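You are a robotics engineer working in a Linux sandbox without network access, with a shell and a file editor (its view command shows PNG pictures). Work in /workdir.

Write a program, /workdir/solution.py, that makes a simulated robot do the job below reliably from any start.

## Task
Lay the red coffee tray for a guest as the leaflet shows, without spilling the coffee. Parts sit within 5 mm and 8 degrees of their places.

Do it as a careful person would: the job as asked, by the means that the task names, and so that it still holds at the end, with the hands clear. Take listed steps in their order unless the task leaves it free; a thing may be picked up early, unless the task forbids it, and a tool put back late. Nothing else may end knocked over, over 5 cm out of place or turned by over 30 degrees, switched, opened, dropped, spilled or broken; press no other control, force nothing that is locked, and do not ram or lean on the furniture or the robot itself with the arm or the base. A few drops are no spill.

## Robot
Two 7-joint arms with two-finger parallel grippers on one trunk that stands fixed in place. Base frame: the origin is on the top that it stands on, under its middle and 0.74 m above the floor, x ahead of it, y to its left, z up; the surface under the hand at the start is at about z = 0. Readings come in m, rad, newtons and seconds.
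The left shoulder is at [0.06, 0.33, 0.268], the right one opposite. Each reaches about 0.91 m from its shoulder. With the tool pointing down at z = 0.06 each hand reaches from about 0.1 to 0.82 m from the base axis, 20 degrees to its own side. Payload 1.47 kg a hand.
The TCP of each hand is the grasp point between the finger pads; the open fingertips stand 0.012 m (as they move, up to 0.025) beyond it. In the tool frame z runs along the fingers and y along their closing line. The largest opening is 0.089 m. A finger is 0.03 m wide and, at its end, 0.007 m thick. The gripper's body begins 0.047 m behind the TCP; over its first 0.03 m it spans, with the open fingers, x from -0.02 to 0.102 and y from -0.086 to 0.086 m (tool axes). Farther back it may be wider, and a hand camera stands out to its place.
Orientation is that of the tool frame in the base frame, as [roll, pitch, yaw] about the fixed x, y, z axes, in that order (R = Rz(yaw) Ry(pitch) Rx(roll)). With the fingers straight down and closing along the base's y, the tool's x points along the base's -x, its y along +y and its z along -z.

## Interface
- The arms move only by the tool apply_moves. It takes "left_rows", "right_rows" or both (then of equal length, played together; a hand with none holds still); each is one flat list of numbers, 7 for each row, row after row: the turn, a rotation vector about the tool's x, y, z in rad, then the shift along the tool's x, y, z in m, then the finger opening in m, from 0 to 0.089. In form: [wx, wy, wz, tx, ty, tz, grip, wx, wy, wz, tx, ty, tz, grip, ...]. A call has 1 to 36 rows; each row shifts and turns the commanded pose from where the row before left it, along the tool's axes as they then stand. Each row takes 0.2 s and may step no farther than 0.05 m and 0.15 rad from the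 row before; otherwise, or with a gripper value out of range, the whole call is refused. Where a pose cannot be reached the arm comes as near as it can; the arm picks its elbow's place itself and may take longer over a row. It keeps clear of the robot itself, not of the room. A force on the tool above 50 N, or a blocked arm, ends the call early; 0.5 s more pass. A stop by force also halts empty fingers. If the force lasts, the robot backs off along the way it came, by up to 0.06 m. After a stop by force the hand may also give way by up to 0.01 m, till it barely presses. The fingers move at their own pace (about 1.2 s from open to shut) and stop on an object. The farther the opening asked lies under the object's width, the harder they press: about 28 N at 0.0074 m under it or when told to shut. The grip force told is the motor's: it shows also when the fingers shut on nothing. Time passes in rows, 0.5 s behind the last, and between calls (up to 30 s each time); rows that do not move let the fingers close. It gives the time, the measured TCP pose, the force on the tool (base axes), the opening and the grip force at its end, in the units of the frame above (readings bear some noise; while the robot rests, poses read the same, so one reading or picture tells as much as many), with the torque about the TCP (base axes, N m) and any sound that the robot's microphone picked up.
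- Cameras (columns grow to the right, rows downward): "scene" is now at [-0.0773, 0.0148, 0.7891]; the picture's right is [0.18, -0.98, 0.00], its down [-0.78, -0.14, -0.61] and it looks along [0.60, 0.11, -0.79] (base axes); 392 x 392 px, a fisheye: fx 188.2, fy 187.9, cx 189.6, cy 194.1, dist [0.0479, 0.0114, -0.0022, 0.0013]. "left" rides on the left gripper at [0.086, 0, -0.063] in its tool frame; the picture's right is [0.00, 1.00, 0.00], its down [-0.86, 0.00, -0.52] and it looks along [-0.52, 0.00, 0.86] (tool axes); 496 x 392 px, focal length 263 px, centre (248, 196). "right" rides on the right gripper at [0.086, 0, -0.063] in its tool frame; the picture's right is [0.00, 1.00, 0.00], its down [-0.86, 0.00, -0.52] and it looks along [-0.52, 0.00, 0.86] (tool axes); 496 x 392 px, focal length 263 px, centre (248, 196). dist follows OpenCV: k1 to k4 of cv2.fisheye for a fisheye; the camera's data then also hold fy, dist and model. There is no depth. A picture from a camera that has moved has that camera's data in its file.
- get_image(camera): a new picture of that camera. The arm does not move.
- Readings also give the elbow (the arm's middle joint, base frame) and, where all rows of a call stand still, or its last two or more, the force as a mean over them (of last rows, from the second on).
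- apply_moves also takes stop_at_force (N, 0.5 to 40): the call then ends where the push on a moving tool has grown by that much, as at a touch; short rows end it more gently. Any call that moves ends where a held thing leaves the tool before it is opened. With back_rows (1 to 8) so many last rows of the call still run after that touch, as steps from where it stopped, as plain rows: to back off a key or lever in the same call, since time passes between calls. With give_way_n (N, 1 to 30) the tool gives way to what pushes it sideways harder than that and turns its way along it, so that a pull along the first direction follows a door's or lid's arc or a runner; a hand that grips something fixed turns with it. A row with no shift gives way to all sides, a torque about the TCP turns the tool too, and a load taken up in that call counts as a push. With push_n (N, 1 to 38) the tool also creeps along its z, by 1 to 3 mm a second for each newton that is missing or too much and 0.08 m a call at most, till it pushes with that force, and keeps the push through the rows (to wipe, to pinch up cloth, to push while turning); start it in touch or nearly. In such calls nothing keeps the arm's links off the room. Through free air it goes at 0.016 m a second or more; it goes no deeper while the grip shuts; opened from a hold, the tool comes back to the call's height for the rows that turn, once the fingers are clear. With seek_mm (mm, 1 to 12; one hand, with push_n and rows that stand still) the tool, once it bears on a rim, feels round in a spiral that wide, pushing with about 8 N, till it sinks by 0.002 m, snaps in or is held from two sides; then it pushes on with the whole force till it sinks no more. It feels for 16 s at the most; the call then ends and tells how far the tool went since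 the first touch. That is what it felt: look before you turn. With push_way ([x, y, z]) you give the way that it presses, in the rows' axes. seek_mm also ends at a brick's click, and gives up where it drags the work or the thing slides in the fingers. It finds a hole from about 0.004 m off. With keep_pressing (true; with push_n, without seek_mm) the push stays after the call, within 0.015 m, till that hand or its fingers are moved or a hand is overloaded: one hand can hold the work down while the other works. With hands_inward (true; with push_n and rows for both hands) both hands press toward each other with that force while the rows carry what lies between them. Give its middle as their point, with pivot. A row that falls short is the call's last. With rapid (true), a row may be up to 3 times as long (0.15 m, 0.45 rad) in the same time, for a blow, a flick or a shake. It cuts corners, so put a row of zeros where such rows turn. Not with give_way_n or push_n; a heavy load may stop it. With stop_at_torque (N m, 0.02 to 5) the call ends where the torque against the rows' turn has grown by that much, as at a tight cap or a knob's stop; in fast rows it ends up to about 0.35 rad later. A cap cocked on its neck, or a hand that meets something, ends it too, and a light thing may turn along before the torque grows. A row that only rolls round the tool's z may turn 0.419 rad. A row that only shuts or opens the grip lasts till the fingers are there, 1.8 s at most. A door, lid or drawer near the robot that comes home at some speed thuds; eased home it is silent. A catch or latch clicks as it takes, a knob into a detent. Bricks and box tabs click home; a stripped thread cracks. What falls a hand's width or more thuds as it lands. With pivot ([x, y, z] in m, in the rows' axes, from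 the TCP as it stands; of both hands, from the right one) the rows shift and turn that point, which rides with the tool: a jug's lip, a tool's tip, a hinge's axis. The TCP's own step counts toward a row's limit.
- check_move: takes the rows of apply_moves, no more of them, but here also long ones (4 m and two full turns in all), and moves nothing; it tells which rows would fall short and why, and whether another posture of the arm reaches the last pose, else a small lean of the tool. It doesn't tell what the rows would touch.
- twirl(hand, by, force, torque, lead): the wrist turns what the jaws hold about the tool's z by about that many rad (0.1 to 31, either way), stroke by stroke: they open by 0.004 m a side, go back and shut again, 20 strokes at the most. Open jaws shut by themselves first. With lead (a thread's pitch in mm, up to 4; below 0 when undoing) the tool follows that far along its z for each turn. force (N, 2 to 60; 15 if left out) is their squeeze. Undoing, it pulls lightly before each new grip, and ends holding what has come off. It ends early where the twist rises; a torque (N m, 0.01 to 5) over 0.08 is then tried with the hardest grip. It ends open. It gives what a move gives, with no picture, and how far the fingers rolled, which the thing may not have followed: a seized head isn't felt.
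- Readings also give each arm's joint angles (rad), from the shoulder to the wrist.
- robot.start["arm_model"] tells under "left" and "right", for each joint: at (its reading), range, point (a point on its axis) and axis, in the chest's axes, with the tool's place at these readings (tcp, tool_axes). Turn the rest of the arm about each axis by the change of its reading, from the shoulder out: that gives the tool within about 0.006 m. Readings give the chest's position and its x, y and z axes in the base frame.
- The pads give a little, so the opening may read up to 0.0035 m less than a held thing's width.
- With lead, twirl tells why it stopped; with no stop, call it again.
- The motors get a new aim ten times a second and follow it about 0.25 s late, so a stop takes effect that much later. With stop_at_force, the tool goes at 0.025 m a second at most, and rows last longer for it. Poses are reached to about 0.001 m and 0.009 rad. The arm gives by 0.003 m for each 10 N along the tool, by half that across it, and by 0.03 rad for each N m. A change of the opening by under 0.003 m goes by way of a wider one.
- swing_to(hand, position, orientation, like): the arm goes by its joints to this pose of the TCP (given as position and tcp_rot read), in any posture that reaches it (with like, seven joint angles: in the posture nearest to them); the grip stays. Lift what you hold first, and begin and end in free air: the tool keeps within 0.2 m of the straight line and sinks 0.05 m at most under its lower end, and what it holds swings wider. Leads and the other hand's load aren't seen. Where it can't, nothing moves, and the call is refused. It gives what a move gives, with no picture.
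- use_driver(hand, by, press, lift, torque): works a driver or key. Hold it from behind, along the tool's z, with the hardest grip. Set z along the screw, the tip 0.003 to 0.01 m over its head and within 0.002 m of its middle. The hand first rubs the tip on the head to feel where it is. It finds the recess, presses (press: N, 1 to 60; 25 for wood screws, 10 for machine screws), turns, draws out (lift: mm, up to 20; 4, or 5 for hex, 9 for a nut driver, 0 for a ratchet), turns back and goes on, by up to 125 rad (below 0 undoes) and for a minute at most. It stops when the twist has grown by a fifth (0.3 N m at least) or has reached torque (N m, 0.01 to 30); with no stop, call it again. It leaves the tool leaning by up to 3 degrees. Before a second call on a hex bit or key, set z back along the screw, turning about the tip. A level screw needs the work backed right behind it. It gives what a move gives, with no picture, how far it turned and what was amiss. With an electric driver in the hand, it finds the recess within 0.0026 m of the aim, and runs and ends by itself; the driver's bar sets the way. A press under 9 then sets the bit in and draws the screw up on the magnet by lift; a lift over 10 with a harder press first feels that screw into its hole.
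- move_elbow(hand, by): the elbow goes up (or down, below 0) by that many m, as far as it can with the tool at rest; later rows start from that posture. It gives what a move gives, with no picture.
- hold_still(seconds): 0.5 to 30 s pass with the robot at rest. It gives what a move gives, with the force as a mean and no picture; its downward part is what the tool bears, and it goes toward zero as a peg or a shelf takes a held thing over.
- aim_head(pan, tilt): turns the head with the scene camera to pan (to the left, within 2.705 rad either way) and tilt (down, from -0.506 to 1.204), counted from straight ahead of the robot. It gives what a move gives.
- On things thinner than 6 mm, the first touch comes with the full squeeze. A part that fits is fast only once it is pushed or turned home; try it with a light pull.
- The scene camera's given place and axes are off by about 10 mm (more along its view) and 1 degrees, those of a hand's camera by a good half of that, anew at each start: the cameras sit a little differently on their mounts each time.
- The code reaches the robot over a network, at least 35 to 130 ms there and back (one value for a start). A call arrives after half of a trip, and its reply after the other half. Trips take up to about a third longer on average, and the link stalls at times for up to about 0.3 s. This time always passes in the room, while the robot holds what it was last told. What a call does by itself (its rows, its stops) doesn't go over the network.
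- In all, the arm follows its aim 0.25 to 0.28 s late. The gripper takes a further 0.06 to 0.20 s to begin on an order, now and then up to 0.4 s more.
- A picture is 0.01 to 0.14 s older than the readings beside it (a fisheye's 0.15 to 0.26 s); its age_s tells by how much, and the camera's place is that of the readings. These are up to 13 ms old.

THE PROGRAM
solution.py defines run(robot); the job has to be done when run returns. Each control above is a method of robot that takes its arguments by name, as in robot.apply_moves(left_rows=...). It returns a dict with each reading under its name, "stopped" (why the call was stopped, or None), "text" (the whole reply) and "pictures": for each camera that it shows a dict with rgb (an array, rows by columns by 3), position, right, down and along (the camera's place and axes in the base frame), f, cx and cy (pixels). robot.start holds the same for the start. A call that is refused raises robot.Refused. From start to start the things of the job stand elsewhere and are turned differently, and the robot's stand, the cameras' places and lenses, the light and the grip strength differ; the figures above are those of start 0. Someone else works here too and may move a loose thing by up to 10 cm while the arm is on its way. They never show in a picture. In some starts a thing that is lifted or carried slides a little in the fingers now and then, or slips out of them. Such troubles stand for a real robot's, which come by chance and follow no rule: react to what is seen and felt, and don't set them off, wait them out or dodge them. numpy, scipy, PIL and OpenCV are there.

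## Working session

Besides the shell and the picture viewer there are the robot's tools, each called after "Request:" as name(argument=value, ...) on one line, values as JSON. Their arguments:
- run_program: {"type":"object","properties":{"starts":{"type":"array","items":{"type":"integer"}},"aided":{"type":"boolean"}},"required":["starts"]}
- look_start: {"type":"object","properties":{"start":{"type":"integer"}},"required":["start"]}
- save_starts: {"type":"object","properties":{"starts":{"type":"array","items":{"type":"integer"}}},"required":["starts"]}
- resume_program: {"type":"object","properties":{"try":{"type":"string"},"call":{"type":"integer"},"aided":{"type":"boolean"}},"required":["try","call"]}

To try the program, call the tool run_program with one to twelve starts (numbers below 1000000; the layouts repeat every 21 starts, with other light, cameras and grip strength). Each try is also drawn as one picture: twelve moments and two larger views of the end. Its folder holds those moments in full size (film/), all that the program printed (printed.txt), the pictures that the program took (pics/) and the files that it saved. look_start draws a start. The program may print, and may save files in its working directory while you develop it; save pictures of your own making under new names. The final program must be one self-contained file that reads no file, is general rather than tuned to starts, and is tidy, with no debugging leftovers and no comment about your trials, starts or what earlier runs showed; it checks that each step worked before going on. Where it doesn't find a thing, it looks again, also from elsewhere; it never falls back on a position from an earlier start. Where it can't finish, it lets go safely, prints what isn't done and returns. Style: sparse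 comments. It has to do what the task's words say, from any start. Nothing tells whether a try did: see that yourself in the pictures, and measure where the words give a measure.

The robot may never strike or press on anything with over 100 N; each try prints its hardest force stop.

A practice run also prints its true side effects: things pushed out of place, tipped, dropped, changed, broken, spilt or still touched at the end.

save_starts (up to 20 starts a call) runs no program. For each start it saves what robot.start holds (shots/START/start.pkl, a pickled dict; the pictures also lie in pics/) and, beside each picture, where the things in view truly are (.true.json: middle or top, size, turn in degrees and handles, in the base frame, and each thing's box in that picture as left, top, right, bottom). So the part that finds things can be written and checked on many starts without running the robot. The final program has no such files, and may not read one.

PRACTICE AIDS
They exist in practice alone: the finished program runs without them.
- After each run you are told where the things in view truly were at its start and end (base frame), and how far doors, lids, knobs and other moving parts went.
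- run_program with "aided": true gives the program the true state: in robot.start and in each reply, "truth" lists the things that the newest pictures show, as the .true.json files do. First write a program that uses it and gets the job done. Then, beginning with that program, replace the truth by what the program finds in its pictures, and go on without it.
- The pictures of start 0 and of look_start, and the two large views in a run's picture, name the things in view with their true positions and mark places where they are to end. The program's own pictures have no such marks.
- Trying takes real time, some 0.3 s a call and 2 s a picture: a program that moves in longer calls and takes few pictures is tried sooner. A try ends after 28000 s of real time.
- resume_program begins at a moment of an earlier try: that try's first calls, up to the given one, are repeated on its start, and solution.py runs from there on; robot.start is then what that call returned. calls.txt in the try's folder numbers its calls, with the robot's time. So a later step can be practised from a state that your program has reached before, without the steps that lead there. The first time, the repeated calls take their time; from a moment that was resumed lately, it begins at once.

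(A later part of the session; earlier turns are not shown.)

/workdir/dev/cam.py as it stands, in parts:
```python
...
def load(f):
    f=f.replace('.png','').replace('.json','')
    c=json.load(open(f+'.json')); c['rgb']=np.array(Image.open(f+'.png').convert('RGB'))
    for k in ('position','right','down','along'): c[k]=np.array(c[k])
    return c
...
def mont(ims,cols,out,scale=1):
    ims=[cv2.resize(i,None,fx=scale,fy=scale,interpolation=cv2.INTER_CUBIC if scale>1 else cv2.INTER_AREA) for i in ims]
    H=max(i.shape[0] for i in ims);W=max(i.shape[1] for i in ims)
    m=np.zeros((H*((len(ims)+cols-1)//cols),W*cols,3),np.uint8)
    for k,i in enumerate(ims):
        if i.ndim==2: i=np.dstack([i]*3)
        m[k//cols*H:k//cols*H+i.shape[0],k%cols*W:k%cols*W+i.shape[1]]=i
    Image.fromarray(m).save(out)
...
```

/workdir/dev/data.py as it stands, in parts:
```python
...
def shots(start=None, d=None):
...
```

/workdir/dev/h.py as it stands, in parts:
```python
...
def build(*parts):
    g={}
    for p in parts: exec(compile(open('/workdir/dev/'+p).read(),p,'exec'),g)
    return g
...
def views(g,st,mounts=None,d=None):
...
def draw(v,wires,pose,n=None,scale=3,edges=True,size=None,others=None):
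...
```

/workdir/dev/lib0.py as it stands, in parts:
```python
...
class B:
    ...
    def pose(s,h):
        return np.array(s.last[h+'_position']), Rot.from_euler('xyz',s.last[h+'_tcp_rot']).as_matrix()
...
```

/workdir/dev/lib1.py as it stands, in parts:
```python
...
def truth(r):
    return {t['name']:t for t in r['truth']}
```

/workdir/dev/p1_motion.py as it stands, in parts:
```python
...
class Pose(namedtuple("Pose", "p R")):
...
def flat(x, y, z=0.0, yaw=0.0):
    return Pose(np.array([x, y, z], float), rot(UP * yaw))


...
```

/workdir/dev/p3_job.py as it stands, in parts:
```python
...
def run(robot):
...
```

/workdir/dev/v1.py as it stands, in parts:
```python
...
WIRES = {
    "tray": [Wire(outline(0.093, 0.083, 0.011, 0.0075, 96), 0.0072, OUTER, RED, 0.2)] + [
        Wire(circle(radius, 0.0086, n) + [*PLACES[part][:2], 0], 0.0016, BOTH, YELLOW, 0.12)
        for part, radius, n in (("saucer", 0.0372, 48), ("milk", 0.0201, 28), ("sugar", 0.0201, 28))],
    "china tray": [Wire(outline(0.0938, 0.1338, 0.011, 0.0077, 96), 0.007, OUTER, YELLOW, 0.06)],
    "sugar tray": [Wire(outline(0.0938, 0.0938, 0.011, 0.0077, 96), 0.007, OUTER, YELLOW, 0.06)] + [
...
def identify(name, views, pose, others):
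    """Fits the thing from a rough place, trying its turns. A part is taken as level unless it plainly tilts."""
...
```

Request:
run_program(starts=[21,25,26,27,29,36,37,38,1,28], aided=true)

```text
start 21: the program ran to its end; ended at 295 s after 193 calls; force stops 0; side effects: none; picture: runs/019_start21/film.png
truly, at the start (base frame, m): coffee tray middle [0.461, 0.088, 0.013], turned 91.0 degrees; guest saucer middle [0.528, -0.272, 0.015], turned 80.0 degrees; guest cup middle [0.374, -0.306, 0.04], turned 16.0 degrees; little milk pot middle [0.346, 0.286, 0.029], turned 0.0 degrees; little sugar pot middle [0.558, 0.263, 0.017], turned -3.0 degrees; birch stirrer middle [0.464, 0.351, 0.02], turned 89.0 degrees; coffee service leaflet middle [0.19, 0.011, 0.133], turned 93.0 degrees; china tray middle [0.467, -0.261, 0.006], turned 80.0 degrees; sugar tray middle [0.409, 0.352, 0.013], turned 89.0 degrees
truly, at the end (base frame, m): coffee tray middle [0.461, 0.087, 0.013], turned 91.0 degrees; guest saucer middle [0.443, 0.059, 0.015], turned 131.0 degrees; guest cup middle [0.453, 0.068, 0.044], turned 51.0 degrees; little milk pot middle [0.405, 0.153, 0.029], turned 91.0 degrees; little sugar pot middle [0.472, 0.156, 0.022], turned -32.0 degrees; birch stirrer middle [0.528, 0.089, 0.02], turned 92.0 degrees; sugar tray middle [0.409, 0.352, 0.013], turned 89.0 degrees; china tray middle [0.467, -0.261, 0.006], turned 80.0 degrees
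milk: it is no longer where it was
The tray is laid.

start 25: the program ran to its end; ended at 330 s after 205 calls; force stops 0; side effects: none; picture: runs/019_start25/film.png
truly, at the start (base frame, m): coffee tray middle [0.454, 0.001, 0.013], turned -57.0 degrees; guest saucer middle [0.542, -0.267, 0.015], turned 101.0 degrees; guest cup middle [0.392, -0.286, 0.039], turned 34.0 degrees; little milk pot middle [0.413, 0.441, 0.029], turned -41.0 degrees; little sugar pot middle [0.365, 0.342, 0.022], turned -99.0 degrees; birch stirrer middle [0.488, 0.396, 0.02], turned 120.0 degrees; china tray middle [0.482, -0.279, 0.006], turned 101.0 degrees; sugar tray middle [0.44, 0.369, 0.013], turned 120.0 degrees; coffee service leaflet middle [0.173, 0.043, 0.133], turned 86.0 degrees
truly, at the end (base frame, m): coffee tray middle [0.454, 0.001, 0.013], turned -57.0 degrees; guest saucer middle [0.454, 0.034, 0.015], turned 125.0 degrees; guest cup middle [0.454, 0.022, 0.044], turned -97.0 degrees; little milk pot middle [0.539, -0.025, 0.029], turned -56.0 degrees; little sugar pot middle [0.481, -0.063, 0.022], turned -100.0 degrees; birch stirrer middle [0.399, -0.036, 0.02], turned -57.0 degrees; sugar tray middle [0.44, 0.368, 0.013], turned 120.0 degrees; china tray middle [0.482, -0.279, 0.006], turned 101.0 degrees
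The tray is laid.

start 26: the program ran to its end; ended at 445 s after 258 calls; force stops 0; side effects: none; picture: runs/019_start26/film.png
truly, at the start (base frame, m): coffee tray middle [0.534, 0.0, 0.013], turned 1.0 degrees; guest saucer middle [0.536, -0.291, 0.015], turned -167.0 degrees; guest cup middle [0.398, -0.221, 0.039], turned -91.0 degrees; little milk pot middle [0.307, 0.219, 0.024], turned -51.0 degrees; little sugar pot middle [0.59, 0.364, 0.017], turned -76.0 degrees; birch stirrer middle [0.562, 0.224, 0.02], turned 90.0 degrees; china tray middle [0.468, -0.249, 0.006], turned 93.0 degrees; sugar tray middle [0.507, 0.224, 0.013], turned 90.0 degrees; coffee service leaflet middle [0.188, -0.035, 0.133], turned 92.0 degrees
truly, at the end (base frame, m): coffee tray middle [0.534, 0.0, 0.013], turned 1.0 degrees; guest saucer middle [0.506, 0.018, 0.015], turned -125.0 degrees; guest cup middle [0.515, 0.009, 0.044], turned -39.0 degrees; little milk pot middle [0.601, 0.057, 0.029], turned 1.0 degrees; little sugar pot middle [0.602, -0.011, 0.022], turned -158.0 degrees; birch stirrer middle [0.536, -0.067, 0.02], turned 1.0 degrees; china tray middle [0.468, -0.249, 0.006], turned 93.0 degrees; sugar tray middle [0.507, 0.224, 0.013], turned 90.0 degrees
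sugar: it is no longer where it was
Stopped: the stirrer is not to be found
Not laid: stirrer.

start 27: the program ran to its end; ended at 317 s after 187 calls; force stops 0; side effects: none; picture: runs/019_start27/film.png
truly, at the start (base frame, m): coffee tray middle [0.462, 0.139, 0.013], turned -92.0 degrees; guest saucer middle [0.548, -0.232, 0.015], turned -48.0 degrees; guest cup middle [0.401, -0.286, 0.039], turned 94.0 degrees; little milk pot middle [0.616, 0.236, 0.024], turned 93.0 degrees; little sugar pot middle [0.602, 0.112, 0.017], turned 16.0 degrees; birch stirrer middle [0.498, 0.366, 0.02], turned 83.0 degrees; china tray middle [0.48, -0.287, 0.006], turned 94.0 degrees; sugar tray middle [0.444, 0.372, 0.013], turned 83.0 degrees; coffee service leaflet middle [0.172, 0.051, 0.133], turned 87.0 degrees
truly, at the end (base frame, m): coffee tray middle [0.462, 0.139, 0.013], turned -92.0 degrees; guest saucer middle [0.481, 0.167, 0.015], turned 9.0 degrees; guest cup middle [0.473, 0.157, 0.044], turned -132.0 degrees; little milk pot middle [0.516, 0.068, 0.029], turned -91.0 degrees; little sugar pot middle [0.447, 0.071, 0.022], turned -16.0 degrees; birch stirrer middle [0.396, 0.141, 0.02], turned -92.0 degrees; sugar tray middle [0.444, 0.372, 0.013], turned 83.0 degrees; china tray middle [0.48, -0.287, 0.006], turned 94.0 degrees
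sugar: it is no longer where it was
The tray is laid.

start 29: the program ran to its end; ended at 346 s after 203 calls; force stops 0; side effects: none; picture: runs/019_start29/film.png
truly, at the start (base frame, m): coffee tray middle [0.491, 0.002, 0.013], turned -86.0 degrees; guest saucer middle [0.525, -0.311, 0.015], turned -15.0 degrees; guest cup middle [0.392, -0.211, 0.039], turned 108.0 degrees; little milk pot middle [0.303, 0.282, 0.024], turned 175.0 degrees; little sugar pot middle [0.6, 0.146, 0.017], turned 101.0 degrees; birch stirrer middle [0.509, 0.275, 0.02], turned 90.0 degrees; sugar tray middle [0.454, 0.275, 0.013], turned 90.0 degrees; china tray middle [0.468, -0.267, 0.006], turned 72.0 degrees; coffee service leaflet middle [0.179, -0.03, 0.133], turned 88.0 degrees
truly, at the end (base frame, m): coffee tray middle [0.491, 0.002, 0.013], turned -86.0 degrees; guest saucer middle [0.507, 0.032, 0.015], turned 39.0 degrees; guest cup middle [0.499, 0.021, 0.044], turned -127.0 degrees; little milk pot middle [0.553, -0.062, 0.029], turned -86.0 degrees; little sugar pot middle [0.484, -0.066, 0.022], turned 49.0 degrees; birch stirrer middle [0.426, -0.003, 0.02], turned -86.0 degrees; sugar tray middle [0.454, 0.275, 0.013], turned 90.0 degrees; china tray middle [0.468, -0.267, 0.006], turned 72.0 degrees
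The tray is laid.

start 36: the program ran to its end; ended at 374 s after 233 calls; force stops 0; side effects: none; picture: runs/019_start36/film.png
truly, at the start (base frame, m): coffee tray middle [0.482, -0.094, 0.013], turned 156.0 degrees; guest saucer middle [0.544, -0.414, 0.016], turned -88.0 degrees; guest cup middle [0.394, -0.363, 0.039], turned -17.0 degrees; little milk pot middle [0.502, 0.091, 0.024], turned 69.0 degrees; little sugar pot middle [0.595, 0.308, 0.017], turned 110.0 degrees; birch stirrer middle [0.487, 0.286, 0.02], turned 104.0 degrees; sugar tray middle [0.433, 0.273, 0.013], turned 104.0 degrees; china tray middle [0.48, -0.361, 0.006], turned 88.0 degrees; coffee service leaflet middle [0.183, 0.025, 0.133], turned 85.0 degrees
truly, at the end (base frame, m): coffee tray middle [0.482, -0.094, 0.013], turned 156.0 degrees; guest saucer middle [0.501, -0.122, 0.015], turned -55.0 degrees; guest cup middle [0.496, -0.111, 0.044], turned 114.0 degrees; little milk pot middle [0.396, -0.117, 0.029], turned 155.0 degrees; little sugar pot middle [0.425, -0.054, 0.023], turned 46.0 degrees; birch stirrer middle [0.51, -0.034, 0.02], turned 155.0 degrees; china tray middle [0.48, -0.361, 0.006], turned 88.0 degrees; sugar tray middle [0.433, 0.273, 0.013], turned 104.0 degrees; mooncake middle [0.398, 0.778, 0.017], turned -90.0 degrees
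The tray is laid.

start 37: the program ran to its end; ended at 351 s after 224 calls; force stops 0; side effects: none; picture: runs/019_start37/film.png
truly, at the start (base frame, m): coffee tray middle [0.501, -0.107, 0.013], turned 152.0 degrees; guest saucer middle [0.538, -0.381, 0.015], turned 87.0 degrees; guest cup middle [0.381, -0.349, 0.039], turned -79.0 degrees; little milk pot middle [0.324, 0.095, 0.024], turned -36.0 degrees; little sugar pot middle [0.32, 0.219, 0.017], turned -8.0 degrees; birch stirrer middle [0.522, 0.245, 0.02], turned 86.0 degrees; china tray middle [0.476, -0.378, 0.006], turned 87.0 degrees; coffee service leaflet middle [0.173, 0.021, 0.133], turned 94.0 degrees; sugar tray middle [0.467, 0.249, 0.013], turned 86.0 degrees
truly, at the end (base frame, m): coffee tray middle [0.501, -0.107, 0.013], turned 152.0 degrees; guest saucer middle [0.517, -0.137, 0.015], turned 118.0 degrees; guest cup middle [0.512, -0.125, 0.044], turned 113.0 degrees; little milk pot middle [0.415, -0.124, 0.029], turned 153.0 degrees; little sugar pot middle [0.446, -0.065, 0.022], turned -56.0 degrees; birch stirrer middle [0.532, -0.049, 0.02], turned 152.0 degrees; china tray middle [0.476, -0.378, 0.006], turned 87.0 degrees; sugar tray middle [0.467, 0.249, 0.013], turned 86.0 degrees; mooncake middle [0.398, 0.778, 0.017], turned -90.0 degrees
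The tray is laid.

start 38: the program ran to its end; ended at 310 s after 198 calls; force stops 0; side effects: none; picture: runs/019_start38/film.png
truly, at the start (base frame, m): coffee tray middle [0.492, 0.046, 0.013], turned -138.0 degrees; guest saucer middle [0.536, -0.276, 0.015], turned 89.0 degrees; guest cup middle [0.385, -0.188, 0.039], turned 164.0 degrees; little milk pot middle [0.618, 0.356, 0.024], turned -118.0 degrees; little sugar pot middle [0.301, 0.297, 0.017], turned 162.0 degrees; birch stirrer middle [0.519, 0.339, 0.02], turned 92.0 degrees; sugar tray middle [0.464, 0.337, 0.013], turned 92.0 degrees; china tray middle [0.469, -0.249, 0.006], turned 90.0 degrees; coffee service leaflet middle [0.177, -0.004, 0.133], turned 94.0 degrees
truly, at the end (base frame, m): coffee tray middle [0.492, 0.045, 0.013], turned -138.0 degrees; guest saucer middle [0.525, 0.053, 0.015], turned 141.0 degrees; guest cup middle [0.513, 0.052, 0.045], turned -178.0 degrees; little milk pot middle [0.48, -0.042, 0.029], turned -137.0 degrees; little sugar pot middle [0.434, 0.008, 0.022], turned -176.0 degrees; birch stirrer middle [0.448, 0.095, 0.02], turned 42.0 degrees; sugar tray middle [0.464, 0.337, 0.013], turned 92.0 degrees; china tray middle [0.469, -0.249, 0.006], turned 90.0 degrees
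milk: it is no longer where it was
The tray is laid.

start 1: the program ran to its end; ended at 325 s after 201 calls; force stops 0; side effects: none; picture: runs/019_start1/film.png
truly, at the start (base frame, m): coffee tray middle [0.451, -0.088, 0.013], turned 55.0 degrees; guest saucer middle [0.542, -0.314, 0.016], turned 95.0 degrees; guest cup middle [0.403, -0.399, 0.039], turned -73.0 degrees; little milk pot middle [0.335, 0.316, 0.024], turned 91.0 degrees; little sugar pot middle [0.496, 0.092, 0.017], turned 161.0 degrees; birch stirrer middle [0.576, 0.235, 0.02], turned 81.0 degrees; sugar tray middle [0.522, 0.243, 0.013], turned 81.0 degrees; china tray middle [0.454, -0.365, 0.006], turned 95.0 degrees; coffee service leaflet middle [0.178, 0.045, 0.133], turned 90.0 degrees
truly, at the end (base frame, m): coffee tray middle [0.451, -0.088, 0.013], turned 55.0 degrees; guest saucer middle [0.422, -0.101, 0.015], turned 150.0 degrees; guest cup middle [0.433, -0.098, 0.045], turned 15.0 degrees; little milk pot middle [0.444, 0.0, 0.029], turned 55.0 degrees; little sugar pot middle [0.499, -0.038, 0.022], turned 156.0 degrees; birch stirrer middle [0.504, -0.125, 0.02], turned 55.0 degrees; china tray middle [0.455, -0.365, 0.006], turned 95.0 degrees; sugar tray middle [0.522, 0.243, 0.013], turned 81.0 degrees; mooncake middle [0.398, 0.778, 0.017], turned -90.0 degrees
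The tray is laid.

start 28: the program ran to its end; ended at 349 s after 200 calls; force stops 0; side effects: none; picture: runs/019_start28/film.png
truly, at the start (base frame, m): coffee tray middle [0.518, 0.105, 0.013], turned -89.0 degrees; guest saucer middle [0.565, -0.106, 0.016], turned -106.0 degrees; guest cup middle [0.38, -0.197, 0.04], turned 79.0 degrees; little milk pot middle [0.437, 0.358, 0.029], turned 88.0 degrees; little sugar pot middle [0.584, 0.298, 0.017], turned -180.0 degrees; birch stirrer middle [0.47, 0.369, 0.02], turned 94.0 degrees; china tray middle [0.476, -0.151, 0.006], turned 85.0 degrees; sugar tray middle [0.415, 0.365, 0.013], turned 94.0 degrees; coffee service leaflet middle [0.187, 0.03, 0.133], turned 93.0 degrees
truly, at the end (base frame, m): coffee tray middle [0.518, 0.106, 0.013], turned -89.0 degrees; guest saucer middle [0.536, 0.136, 0.015], turned -74.0 degrees; guest cup middle [0.528, 0.127, 0.045], turned -130.0 degrees; little milk pot middle [0.576, 0.039, 0.029], turned -88.0 degrees; little sugar pot middle [0.507, 0.039, 0.022], turned 96.0 degrees; birch stirrer middle [0.451, 0.105, 0.02], turned -89.0 degrees; sugar tray middle [0.416, 0.365, 0.013], turned 94.0 degrees; china tray middle [0.476, -0.151, 0.006], turned 85.0 degrees
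sugar: it is no longer where it was
The tray is laid.
```

```bash
cd /workdir && python3 dev/sumr.py 019 2>&1 | grep -v "again\|tight travel right -0.[01].* \[ 0.5 -0.15"
```

```text
== 019_start1 | The tray is laid.
   plans: saucer:r0.81 cup:r1.1 cup:r1.19 milk:l0.96 sugar:r1.09 stirrer:l0.42
   true:  saucer 1.8/z-0/0/t0 cup 1.0/z1/0/t0 milk 0.2/z0/0/t0 sugar 1.4/z-0/0/t0 stirrer 1.4/z0/0/t0
   . tight travel right -0.019 [ 0.4303 -0.456 0.2907]
   ?  survey milk p[ 0.3344 0.3169 -0.0003] yaw 45.8 tilt 0.0 seen 0.53 met 1.00 err [-0.6 0.9 -0.3] -45.2 true tilt 0
   .  hang tilt 12.8 met 0.74 true 12
   ?  off saucer [ 0.6 -2.5 -0.8] [0. 0.]
   ?  off cup [ 0.2 -3.3 1.1] [0.1 0. ]
== 019_start21 | milk: it is no longer where it was / The tray is laid.
   plans: saucer:r0.97 cup:r1.11 milk:l1.0 milk:l1.08 sugar:l1.07 stirrer:l1.07
   true:  saucer 0.6/z0/0/t0 cup 1.7/z0/0/t0 milk 1.6/z0/0/t0 sugar 0.8/z-0/-0/t0 stirrer 1.3/z0/1/t0
   .  hang tilt 13.5 met 0.77 true 13
   ?  still milk p[0.3425 0.2853 0.0055] yaw 1.3 tilt 0.0 seen 1.00 met 0.01 err [-65.5 -3.7 0.5] 4.3 true tilt 0
   ?  locate milk p[0.3409 0.2897 0.0079] yaw 132.1 tilt 0.0 seen 1.00 met 0.22 err [-67.1 0.7 2.9] 135.1 true tilt 0
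   ?  still milk p[0.4106 0.2896 0.0089] yaw -6.4 tilt 0.0 seen 1.00 met 0.50 err [2.6 0.6 3.9] -3.4 true tilt 0
== 019_start25 | The tray is laid.
   plans: saucer:r0.97 cup:r0.99 cup:r1.18 milk:l1.02 sugar:l0.73 stirrer:l0.68
   true:  saucer 0.3/z-0/-0/t0 cup 1.7/z0/0/t0 milk 1.1/z0/1/t0 sugar 0.4/z-0/-0/t0 stirrer 1.1/z0/0/t0
   ?  survey sugar p[0.3668 0.3422 0.0039] yaw -0.0 tilt 3.6 seen 1.00 met 0.57 err [ 1.8 0.2 -1.1] 0.0 true tilt 0
   .  hang tilt 12.5 met 0.76 true 12
   ?  locate cup p[0.4455 0.0361 0.0116] yaw -98.5 tilt 4.6 seen 1.00 met 0.87 err [-3.5 0.8 0.1] 0.5 true tilt 4
   ?  off cup [-0.8 -8.6 2.6] [-1.6 4.6]
== 019_start26 | sugar: it is no longer where it was / Stopped: the stirrer is not to be found / Not laid: stirrer.
   plans: saucer:r0.64 cup:l1.13 milk:r1.08 sugar:l0.89 sugar:l0.89 stirrer:l0.83
   true:  saucer 0.6/z-0/-0/t0 cup 0.8/z0/0/t0 milk 0.2/z0/0/t0 sugar 0.3/z-0/-0/t0 stirrer 1.3/z0/0/t0
   . tight travel right -0.017 [ 0.4541 -0.3208 0.148 ]
   .  hang tilt 12.4 met 0.74 true 12
   ?  still sugar p[ 0.5902 0.3635 -0. ] yaw -0.0 tilt 0.0 seen 1.00 met 0.00 err [ 6.2 -95.5 -0. ] 0.0 true tilt 0
   ?  locate sugar p[ 0.5902 0.3635 -0. ] yaw -0.0 tilt 0.0 seen 1.00 met 0.00 err [ 6.2 -95.5 -0. ] 0.0 true tilt 0
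   ?  locate stirrer p[ 0.558 -0.0646 0.0145] yaw 2.9 tilt 5.1 seen 0.95 met 0.52 err [22. 2.4 -4.5] 1.9 true tilt 0
   ?  locate stirrer p[ 0.5838 -0.0655 0.0194] yaw 1.2 tilt 0.0 seen 0.97 met 0.49 err [47.8 1.5 0.4] 0.2 true tilt 0
   ?  locate stirrer p[ 0.6059 -0.2272 0.0172] yaw 93.1 tilt 4.5 seen 1.00 met 0.23 err [ 69.9 -160.2 -1.8] -87.9 true tilt 0
   ?  locate stirrer p[ 0.5148 -0.0671 0.0182] yaw 1.0 tilt 0.0 seen 0.93 met 0.59 err [-21.2 -0.1 -0.8] 0.0 true tilt 0
   ?  locate stirrer p[ 0.553 -0.0659 0.0188] yaw -178.8 tilt 0.0 seen 0.90 met 0.49 err [17. 1.1 -0.2] 0.2 true tilt 0
   ?  locate stirrer p[ 0.5147 -0.0669 0.0186] yaw 1.2 tilt 0.0 seen 0.93 met 0.56 err [-21.3 0.1 -0.4] 0.2 true tilt 0
   ?  locate stirrer p[ 0.5348 -0.0702 0.0319] yaw 1.0 tilt 0.0 seen 1.00 met 0.61 err [-1.2 -3.2 12.9] -0.0 true tilt 0
   ?  locate stirrer p[ 0.4451 -0.0079 0.0084] yaw 91.6 tilt 0.0 seen 0.78 met 0.34 err [-90.9 59.1 -10.6] -89.4 true tilt 0
== 019_start27 | sugar: it is no longer where it was / The tray is laid.
   plans: saucer:r0.96 cup:r1.01 milk:l1.02 sugar:l1.05 sugar:l0.89 stirrer:l0.31
   true:  saucer 0.6/z-0/0/t0 cup 0.4/z0/0/t0 milk 1.2/z0/1/t0 sugar 0.8/z-0/0/t0 stirrer 0.3/z0/0/t0
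   .  hang tilt 11.9 met 0.75 true 12
   ?  still sugar p[0.6022 0.1122 0. ] yaw -0.0 tilt 0.0 seen 1.00 met 0.00 err [ 3.2 -57.8 0. ] -0.0 true tilt 0
   ?  locate sugar p[0.6022 0.1122 0. ] yaw -0.0 tilt 0.0 seen 1.00 met 0.00 err [ 3.2 -57.8 0. ] -0.0 true tilt 0
== 019_start28 | sugar: it is no longer where it was / The tray is laid.
   plans: saucer:r0.98 cup:r0.99 milk:l0.66 sugar:l0.88 sugar:l0.88 stirrer:l0.81
   true:  saucer 1.8/z0/0/t0 cup 2.3/z1/-1/t0 milk 0.8/z0/1/t0 sugar 1.2/z-0/-0/t0 stirrer 1.0/z0/0/t0
   .  hang tilt 12.0 met 0.74 true 12
   ?  locate cup p[ 0.3781 -0.2085 0.0048] yaw 79.5 tilt 0.0 seen 1.00 met 0.68 err [0.5 0.8 0.3] 0.5 true tilt 1
   . tight travel right -0.001 [ 0.3781 -0.2085 0.1602]
   ?  still sugar p[ 0.584 0.298 -0.0003] yaw -0.0 tilt 0.0 seen 1.00 met 0.00 err [-45. 39. -0.3] 0.0 true tilt 0
   ?  locate sugar p[ 0.584 0.298 -0.0003] yaw -0.0 tilt 0.0 seen 1.00 met 0.00 err [-45. 39. -0.3] 0.0 true tilt 0
   ?  off saucer [-2.7 0.8 -0.1] [0. 2.]
   ?  off cup [-2.1 -1.4 1.2] [-1.1 0. ]
== 019_start29 | The tray is laid.
   plans: saucer:r0.9 cup:l1.07 milk:l0.61 milk:r1.08 milk:r1.08 sugar:l0.92 stirrer:l1.01
   true:  saucer 0.8/z-0/0/t0 cup 0.5/z0/-1/t0 milk 1.4/z0/0/t0 sugar 0.7/z-0/0/t0 stirrer 0.9/z0/0/t0
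   .  hang tilt 12.0 met 0.79 true 12
== 019_start36 | The tray is laid.
   plans: saucer:r1.0 cup:r1.04 milk:l1.08 sugar:l1.07 sugar:l1.1 sugar:l1.11 stirrer:l0.93
   true:  saucer 0.8/z-0/0/t0 cup 1.0/z0/-2/t0 milk 1.2/z0/-1/t0 sugar 1.4/z1/-0/t3 stirrer 1.2/z0/-1/t0
   .  hang tilt 12.3 met 0.75 true 12
   ?  off cup [-1. -0.8 2.5] [-1.6 0. ]
   ?  locate sugar p[ 0.4242 -0.0572 0.0059] yaw -64.3 tilt 4.3 seen 1.00 met 0.88 err [ 0.2 -2.2 0.9] -0.0 true tilt 0
   ?  off sugar [-0.5 2.3 0.9] [0. 4.3]
   ?  locate sugar p[ 0.4244 -0.0574 0.006 ] yaw -64.3 tilt 3.6 seen 1.00 met 0.82 err [ 0.4 -2.4 1. ] -0.0 true tilt 0
   ?  off sugar [-0.5 2.5 1. ] [0. 3.6]
   ?  locate tray p[ 0.4823 -0.0937 0. ] yaw 155.6 tilt 0.0 seen 0.58 met 0.51 err [0.3 0.3 0. ] -0.4 true tilt 0
== 019_start37 | The tray is laid.
   plans: saucer:r1.0 cup:r0.98 cup:l1.19 milk:r1.06 sugar:r1.06 stirrer:l1.05
   true:  saucer 1.0/z-0/-0/t0 cup 0.6/z0/1/t0 milk 0.6/z0/1/t0 sugar 0.8/z-0/0/t0 stirrer 0.3/z0/0/t0
   ?  survey sugar p[0.3264 0.0941 0.0148] yaw 0.0 tilt 3.0 seen 1.00 met 0.77 err [ 6.4 -124.9 14.8] 0.0 true tilt 0
   .  hang tilt 14.7 met 0.79 true 14
   ?  off cup [-1.3 0.8 1.8] [6. 0.]
   ?  still sugar p[0.3267 0.0942 0.0156] yaw 0.0 tilt 3.0 seen 1.00 met 0.16 err [ 6.7 -124.8 15.6] 0.0 true tilt 0
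   ?  locate sugar p[0.3266 0.0936 0.016 ] yaw 0.0 tilt 3.5 seen 1.00 met 0.14 err [ 6.6 -125.4 16. ] 0.0 true tilt 0
   ?  locate stirrer p[0.5228 0.2286 0.0307] yaw 84.1 tilt 9.4 seen 1.00 met 0.80 err [ 0.8 -16.4 11.7] -1.9 true tilt 0
   ?  locate tray p[ 0.5016 -0.1069 0. ] yaw 151.9 tilt 0.0 seen 0.60 met 0.56 err [0.6 0.1 0. ] -0.1 true tilt 0
   ?  inspect saucer p[ 0.5187 -0.135 0.0048] yaw 31.7 tilt 5.8 seen 0.78 met 0.95 err [ 1.7 2. -0.2] -0.0 true tilt 0
   ?  off saucer [-0.3 -1.3 -0.2] [-0. 5.8]
   ?  inspect cup p[ 0.5177 -0.1356 0.0122] yaw 114.1 tilt 0.0 seen 1.00 met 0.52 err [0.8 0.9 2.7] 1.1 true tilt 0
   ?  inspect milk p[ 0.4173 -0.1234 0.0074] yaw 151.5 tilt 0.0 seen 1.00 met 1.00 err [2.3 0.6 2.4] -1.5 true tilt 0
   ?  off milk [-1.5 -1.7 2.4] [-0.3 0. ]
   ?  inspect sugar p[ 0.4474 -0.0645 0.0068] yaw -47.7 tilt 0.0 seen 1.00 met 0.86 err [1.4 0.5 1.8] 0.0 true tilt 0
   ?  inspect stirrer p[ 0.5327 -0.0489 0.0213] yaw 152.2 tilt 0.0 seen 1.00 met 0.82 err [0.7 0.1 2.3] 0.2 true tilt 0
== 019_start38 | milk: it is no longer where it was / The tray is laid.
   plans: saucer:r0.87 cup:l1.14 milk:l1.01 milk:l1.03 sugar:l0.58 stirrer:l0.82
   true:  saucer 2.6/z-0/-0/t0 cup 2.2/z1/0/t0 milk 1.1/z0/1/t0 sugar 0.7/z-0/-0/t0 stirrer 1.0/z0/0/t0
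   .  hang tilt 13.9 met 0.79 true 14
   ?  still milk p[ 0.6186 0.3563 -0. ] yaw -116.5 tilt 0.0 seen 1.00 met 0.00 err [ 14.6 -93.7 -0. ] 0.5 true tilt 0
   ?  locate milk p[ 0.6186 0.3563 -0. ] yaw -116.5 tilt 0.0 seen 1.00 met 0.00 err [ 14.6 -93.7 -0. ] 0.5 true tilt 0
```

```bash
cd /workdir && grep -n "stirrer" runs/019_start26/log.txt | cut -c1-200 | tail -70
```

```text
160:    still stirrer p[0.5623 0.2239 0.0211] yaw 90.5 tilt 0.0 seen 0.92 met 1.00 err [ 0.3 -0.1  2.1] 0.5 true tilt 0
168:    still stirrer p[0.5621 0.2243 0.0204] yaw 90.1 tilt 0.0 seen 0.95 met 1.00 err [0.1 0.3 1.4] 0.1 true tilt 0
224:       picture 43 stirrer look_from<look_at<locate
226:       picture 44 stirrer look_from<look_at<locate
227:    locate stirrer p[0.5617 0.2241 0.0184] yaw 90.3 tilt 0.0 seen 0.93 met 0.99 err [-0.3  0.1 -0.6] 0.3 true tilt 0
229:   off stirrer [ 31.7 289.8  -0.6] [89.2  0. ]
230:plan stirrer left 44 0.83 [-1.557  0.1    0.099] [ 0.6   0.61 -0.47  1.81  0.36  1.02  1.53] [ 0.    -0.004  0.02 ]
235:       picture 45 stirrer pick<shift<lay
236:    still stirrer p[0.5616 0.2242 0.0195] yaw 90.2 tilt 0.0 seen 0.90 met 0.93 err [-0.4  0.2  0.5] 0.2 true tilt 0
241:       picture 46 stirrer carry<shift<lay
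251:       picture 47 stirrer look_from<look_at<locate
253:       picture 48 stirrer look_from<look_at<locate
254:    locate stirrer p[ 0.5364 -0.0665  0.019 ] yaw 1.2 tilt 0.0 seen 0.93 met 0.77 err [ 0.4  0.5 -0. ] 0.2 true tilt 0
256:       picture 49 stirrer look_from<look_at<locate
258:       picture 50 stirrer look_from<look_at<locate
259:    locate stirrer p[ 0.5362 -0.0666  0.0194] yaw 1.2 tilt 0.0 seen 0.93 met 0.77 err [0.2 0.4 0.4] 0.2 true tilt 0
261:       picture 51 stirrer look_from<look_at<locate
263:       picture 52 stirrer look_from<look_at<locate
264:    locate stirrer p[ 0.558  -0.0646  0.0145] yaw 2.9 tilt 5.1 seen 0.95 met 0.52 err [22.   2.4 -4.5] 1.9 true tilt 0
266:       picture 53 stirrer look_from<look_at<locate
268:       picture 54 stirrer look_from<look_at<locate
269:    locate stirrer p[ 0.5838 -0.0655  0.0194] yaw 1.2 tilt 0.0 seen 0.97 met 0.49 err [47.8  1.5  0.4] 0.2 true tilt 0
271:       picture 55 stirrer look_from<survey<guesses
273:       picture 56 stirrer look_from<survey<guesses
276:       picture 57 stirrer look_from<survey<guesses
278:       picture 58 stirrer look_from<survey<guesses
280:       picture 59 stirrer look_from<look_at<locate
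282:       picture 60 stirrer look_from<look_at<locate
283:    locate stirrer p[ 0.6059 -0.2272  0.0172] yaw 93.1 tilt 4.5 seen 1.00 met 0.23 err [  69.9 -160.2   -1.8] -87.9 true tilt 0
285:       picture 61 stirrer look_from<look_at<locate
287:       picture 62 stirrer look_from<look_at<locate
288:    locate stirrer p[ 0.5368 -0.0671  0.0195] yaw 1.0 tilt 0.0 seen 0.93 met 0.76 err [ 0.8 -0.1  0.5] 0.0 true tilt 0
290:       picture 63 stirrer look_from<look_at<locate
292:       picture 64 stirrer look_from<look_at<locate
293:    locate stirrer p[ 0.5148 -0.0671  0.0182] yaw 1.0 tilt 0.0 seen 0.93 met 0.59 err [-21.2  -0.1  -0.8] 0.0 true tilt 0
295:       picture 65 stirrer look_from<survey<guesses
297:       picture 66 stirrer look_from<survey<guesses
300:       picture 67 stirrer look_from<survey<guesses
302:       picture 68 stirrer look_from<survey<guesses
304:       picture 69 stirrer look_from<look_at<locate
306:       picture 70 stirrer look_from<look_at<locate
307:    locate stirrer p[ 0.5362 -0.0667  0.0193] yaw 1.1 tilt 0.0 seen 0.93 met 0.76 err [0.2 0.3 0.3] 0.1 true tilt 0
309:       picture 71 stirrer look_from<look_at<locate
311:       picture 72 stirrer look_from<look_at<locate
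312:    locate stirrer p[ 0.553  -0.0659  0.0188] yaw -178.8 tilt 0.0 seen 0.90 met 0.49 err [17.   1.1 -0.2] 0.2 true tilt 0
314:       picture 73 stirrer look_from<look_at<locate
316:       picture 74 stirrer look_from<look_at<locate
317:    locate stirrer p[ 0.5147 -0.0669  0.0186] yaw 1.2 tilt 0.0 seen 0.93 met 0.56 err [-21.3   0.1  -0.4] 0.2 true tilt 0
319:       picture 75 stirrer look_from<survey<guesses
321:       picture 76 stirrer look_from<survey<guesses
324:       picture 77 stirrer look_from<survey<guesses
326:       picture 78 stirrer look_from<survey<guesses
328:       picture 79 stirrer look_from<look_at<locate
330:       picture 80 stirrer look_from<look_at<locate
331:    locate stirrer p[ 0.5348 -0.0702  0.0319] yaw 1.0 tilt 0.0 seen 1.00 met 0.61 err [-1.2 -3.2 12.9] -0.0 true tilt 0
333:       picture 81 stirrer look_from<look_at<locate
335:       picture 82 stirrer look_from<look_at<locate
336:    locate stirrer p[ 0.4451 -0.0079  0.0084] yaw 91.6 tilt 0.0 seen 0.78 met 0.34 err [-90.9  59.1 -10.6] -89.4 true tilt 0
```

```bash
cd /workdir && cat >> dev/h.py <<'E'

def load_run(g,run):
    d='/workdir/runs/'+run; st=int(run.split('start')[1])
    V,arms=views(g,st,d=d); S=pickle.load(open(d+'/shots.pkl','rb'))
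    for v,s in zip(V,S): v.arm.mount=g['Pose'](*s['mount'])
    return V
E
cat > /tmp/t6.py <<'E'
import sys; sys.path.insert(0,'/workdir/dev')
from h import *
g=build('p1_motion.py','p0_dev.py','v0.py','v1.py','p2_plan.py')
globals().update({k:g[k] for k in ('Pose','flat','rot','fit','WIRES','UP','identify','scores','leeway')})
ims=[]
V=load_run(g,'019_start26')
vs=V[47:49]; t=vs[1].truth['stirrer']; oth={n:p for n,p in vs[1].truth.items() if n!='stirrer'}
f=identify('stirrer',vs,t,oth); print(f.seen,f.met)
ims+=[draw(v,WIRES['stirrer'],f.pose,size=640,others=oth) for v in vs]
V=load_run(g,'019_start37')
for i,v in enumerate(V): print(i,v.arm.hand,v.tag,end='; ')
i=[k for k,v in enumerate(V) if v.tag.startswith('stirrer')][0]
vs=V[i:i+2]; t=vs[1].truth['stirrer']; oth={n:p for n,p in vs[1].truth.items() if n!='stirrer'}
p=Pose(np.array([0.5228,0.2286,0.0307]),flat(0,0,0,np.radians(84.1)).R)
f=identify('stirrer',vs,p,oth); print(f.seen,f.met,f.pose.p)
ims+=[draw(v,WIRES['stirrer'],f.pose,size=640,others=oth) for v in vs]
mont(ims,2,'/tmp/m.png')
E
python3 /tmp/t6.py; echo; grep "survey\|locate\|still stirrer\|calibrate " runs/019_start37/log.txt | grep -v "picture\| [lr] " | cut -c1-170
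```

```text
0.9333333333333333 0.7767857142857143
0 right None look_from<sight<get_bearings; 1 left None look_from<survey<calibrate; 2 left None look_from<survey<calibrate; 3 left None look_from<sight<calibrate; 4 left None look_from<calibrate<get_bearings; 5 left None look_from<calibrate<get_bearings; 6 left None look_from<calibrate<get_bearings; 7 left None look_from<calibrate<get_bearings; 8 right None look_from<survey<calibrate; 9 right None look_from<survey<calibrate; 10 right None look_from<calibrate<get_bearings; 11 right None look_from<calibrate<get_bearings; 12 right None look_from<calibrate<get_bearings; 13 right None look_from<calibrate<get_bearings; 14 right saucer look_from<look_at<locate; 15 right saucer look_from<look_at<locate; 16 right saucer pick<shift<lay; 17 right saucer carry<shift<lay; 18 right saucer look_from<look_at<locate; 19 right saucer look_from<look_at<locate; 20 right cup look_from<look_at<locate; 21 right cup look_from<look_at<locate; 22 right cup pick<shift<lay; 23 right cup carry<shift<lay; 24 right cup look_from<look_at<locate; 25 right cup look_from<look_at<locate; 26 left cup pick<shift<lay; 27 left cup carry<shift<lay; 28 left cup look_from<look_at<locate; 29 left cup look_from<look_at<locate; 30 left milk look_from<look_at<locate; 31 left milk look_from<look_at<locate; 32 left milk look_from<look_at<locate; 33 left milk look_from<look_at<locate; 34 left milk look_from<look_at<locate; 35 left milk look_from<look_at<locate; 36 right milk pick<shift<lay; 37 right milk carry<shift<lay; 38 right milk look_from<look_at<locate; 39 right milk look_from<look_at<locate; 40 right sugar look_from<look_at<locate; 41 right sugar look_from<look_at<locate; 42 right sugar pick<shift<lay; 43 right sugar carry<shift<lay; 44 right sugar look_from<look_at<locate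; 45 right sugar look_from<look_at<locate; 46 left stirrer look_from<look_at<locate; 47 left stirrer look_from<look_at<locate; 48 left stirrer look_from<look_at<locate; 49 left stirrer look_from<look_at<locate; 50 left stirrer look_from<look_at<locate; 51 left stirrer look_from<look_at<locate; 52 left stirrer pick<shift<lay; 53 left stirrer carry<shift<lay; 54 left stirrer look_from<look_at<locate; 55 left stirrer look_from<look_at<locate; 56 left inspect look_from<look_at<locate; 57 left inspect look_from<look_at<locate; 58 left inspect look_from<look_at<locate; 59 left inspect look_from<look_at<locate; 1.0 0.7367784882585208 [0.5225 0.231  0.031 ]

    calibrate 4 [ 89.3  -2.3 -70.8] tray p[ 0.5011 -0.1071  0.    ] yaw 152.3 tilt 0.0 seen 1.00 met 0.86 err [ 0.1 -0.1  0. ] 0.3 true tilt 0
    calibrate 4 [ 87.2  -3.6 -58.1] tray p[ 0.5012 -0.107   0.    ] yaw 152.1 tilt 0.0 seen 1.00 met 0.85 err [ 0.2 -0.   0. ] 0.1 true tilt 0
    survey cup p[ 0.3783 -0.3366  0.0051] yaw -79.0 tilt 0.0 seen 1.00 met 0.98 err [-0.4  0.2  0.6] 0.0 true tilt 0
    survey saucer p[ 0.5375 -0.3804  0.0042] yaw -0.0 tilt 0.0 seen 1.00 met 0.99 err [-0.5  0.6 -0.8] -0.0 true tilt 0
    survey sugar tray p[0.4667 0.2491 0.    ] yaw 85.8 tilt 0.0 seen 1.00 met 0.89 err [-0.3  0.1  0. ] -0.2 true tilt 0
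    survey china tray p[ 0.4756 -0.3773  0.    ] yaw 87.2 tilt 0.0 seen 0.94 met 0.99 err [-0.4  0.7  0. ] 0.2 true tilt 0
    survey milk p[0.3238 0.0951 0.0002] yaw -35.0 tilt 0.0 seen 1.00 met 0.92 err [-0.2  0.1  0.2] 1.0 true tilt 0
    survey sugar p[0.3264 0.0941 0.0148] yaw 0.0 tilt 3.0 seen 1.00 met 0.77 err [   6.4 -124.9   14.8] 0.0 true tilt 0
    locate saucer p[ 0.5376 -0.3809  0.0048] yaw -0.0 tilt 0.0 seen 1.00 met 0.92 err [-0.4  0.1 -0.2] -0.0 true tilt 0
    locate saucer p[ 0.5166 -0.1374  0.0051] yaw 31.7 tilt 0.0 seen 1.00 met 0.94 err [-0.4 -0.4  0.1] -0.0 true tilt 0
    locate cup p[ 0.3788 -0.3373  0.0059] yaw -80.1 tilt 0.0 seen 1.00 met 0.76 err [ 0.2 -0.6  1.4] -1.1 true tilt 0
    locate cup p[ 0.517  -0.1377  0.0108] yaw 118.2 tilt 0.0 seen 1.00 met 0.70 err [-0.1  0.2  1.3] -0.8 true tilt 0
    locate cup p[ 0.5171 -0.1365  0.0103] yaw 113.3 tilt 0.0 seen 1.00 met 0.90 err [0.2 1.  0.8] 0.3 true tilt 0
    locate milk p[0.3239 0.095  0.0005] yaw -36.1 tilt 0.0 seen 1.00 met 0.96 err [-0.1 -0.   0.5] -0.1 true tilt 0
    locate sugar p[0.3266 0.0936 0.016 ] yaw 0.0 tilt 3.5 seen 1.00 met 0.14 err [   6.6 -125.4   16. ] 0.0 true tilt 0
    locate sugar p[0.32   0.219  0.0001] yaw -0.0 tilt 0.0 seen 1.00 met 1.00 err [-0.   0.   0.1] 0.0 true tilt 0
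    locate milk p[ 0.4152 -0.1239  0.0052] yaw 152.7 tilt 0.0 seen 1.00 met 0.96 err [0.2 0.1 0.2] -0.3 true tilt 0
    locate sugar p[0.3201 0.2192 0.0006] yaw -0.0 tilt 0.0 seen 1.00 met 1.00 err [0.1 0.2 0.6] 0.0 true tilt 0
    locate sugar p[ 0.4465 -0.065   0.0054] yaw -47.7 tilt 0.0 seen 1.00 met 0.88 err [0.5 0.  0.4] 0.0 true tilt 0
    locate stirrer p[0.5216 0.2449 0.0197] yaw 86.3 tilt 0.0 seen 1.00 met 0.75 err [-0.4 -0.1  0.7] 0.3 true tilt 0
    locate stirrer p[0.5228 0.2286 0.0307] yaw 84.1 tilt 9.4 seen 1.00 met 0.80 err [  0.8 -16.4  11.7] -1.9 true tilt 0
    locate stirrer p[0.5218 0.2449 0.0198] yaw 86.0 tilt 0.0 seen 1.00 met 0.88 err [-0.2 -0.1  0.8] 0.0 true tilt 0
    still stirrer p[0.5223 0.2455 0.0193] yaw 86.0 tilt 0.0 seen 0.90 met 0.96 err [0.3 0.5 0.3] -0.0 true tilt 0
    locate stirrer p[ 0.5326 -0.0486  0.0194] yaw 152.2 tilt 0.0 seen 0.93 met 1.00 err [0.6 0.4 0.4] 0.2 true tilt 0
    locate tray p[ 0.5016 -0.1069  0.    ] yaw 151.9 tilt 0.0 seen 0.60 met 0.56 err [0.6 0.1 0. ] -0.1 true tilt 0
    locate cup p[ 0.517  -0.1367  0.0112] yaw 113.3 tilt 0.0 seen 1.00 met 0.74 err [ 0.2 -0.2  1.7] 0.3 true tilt 0
```

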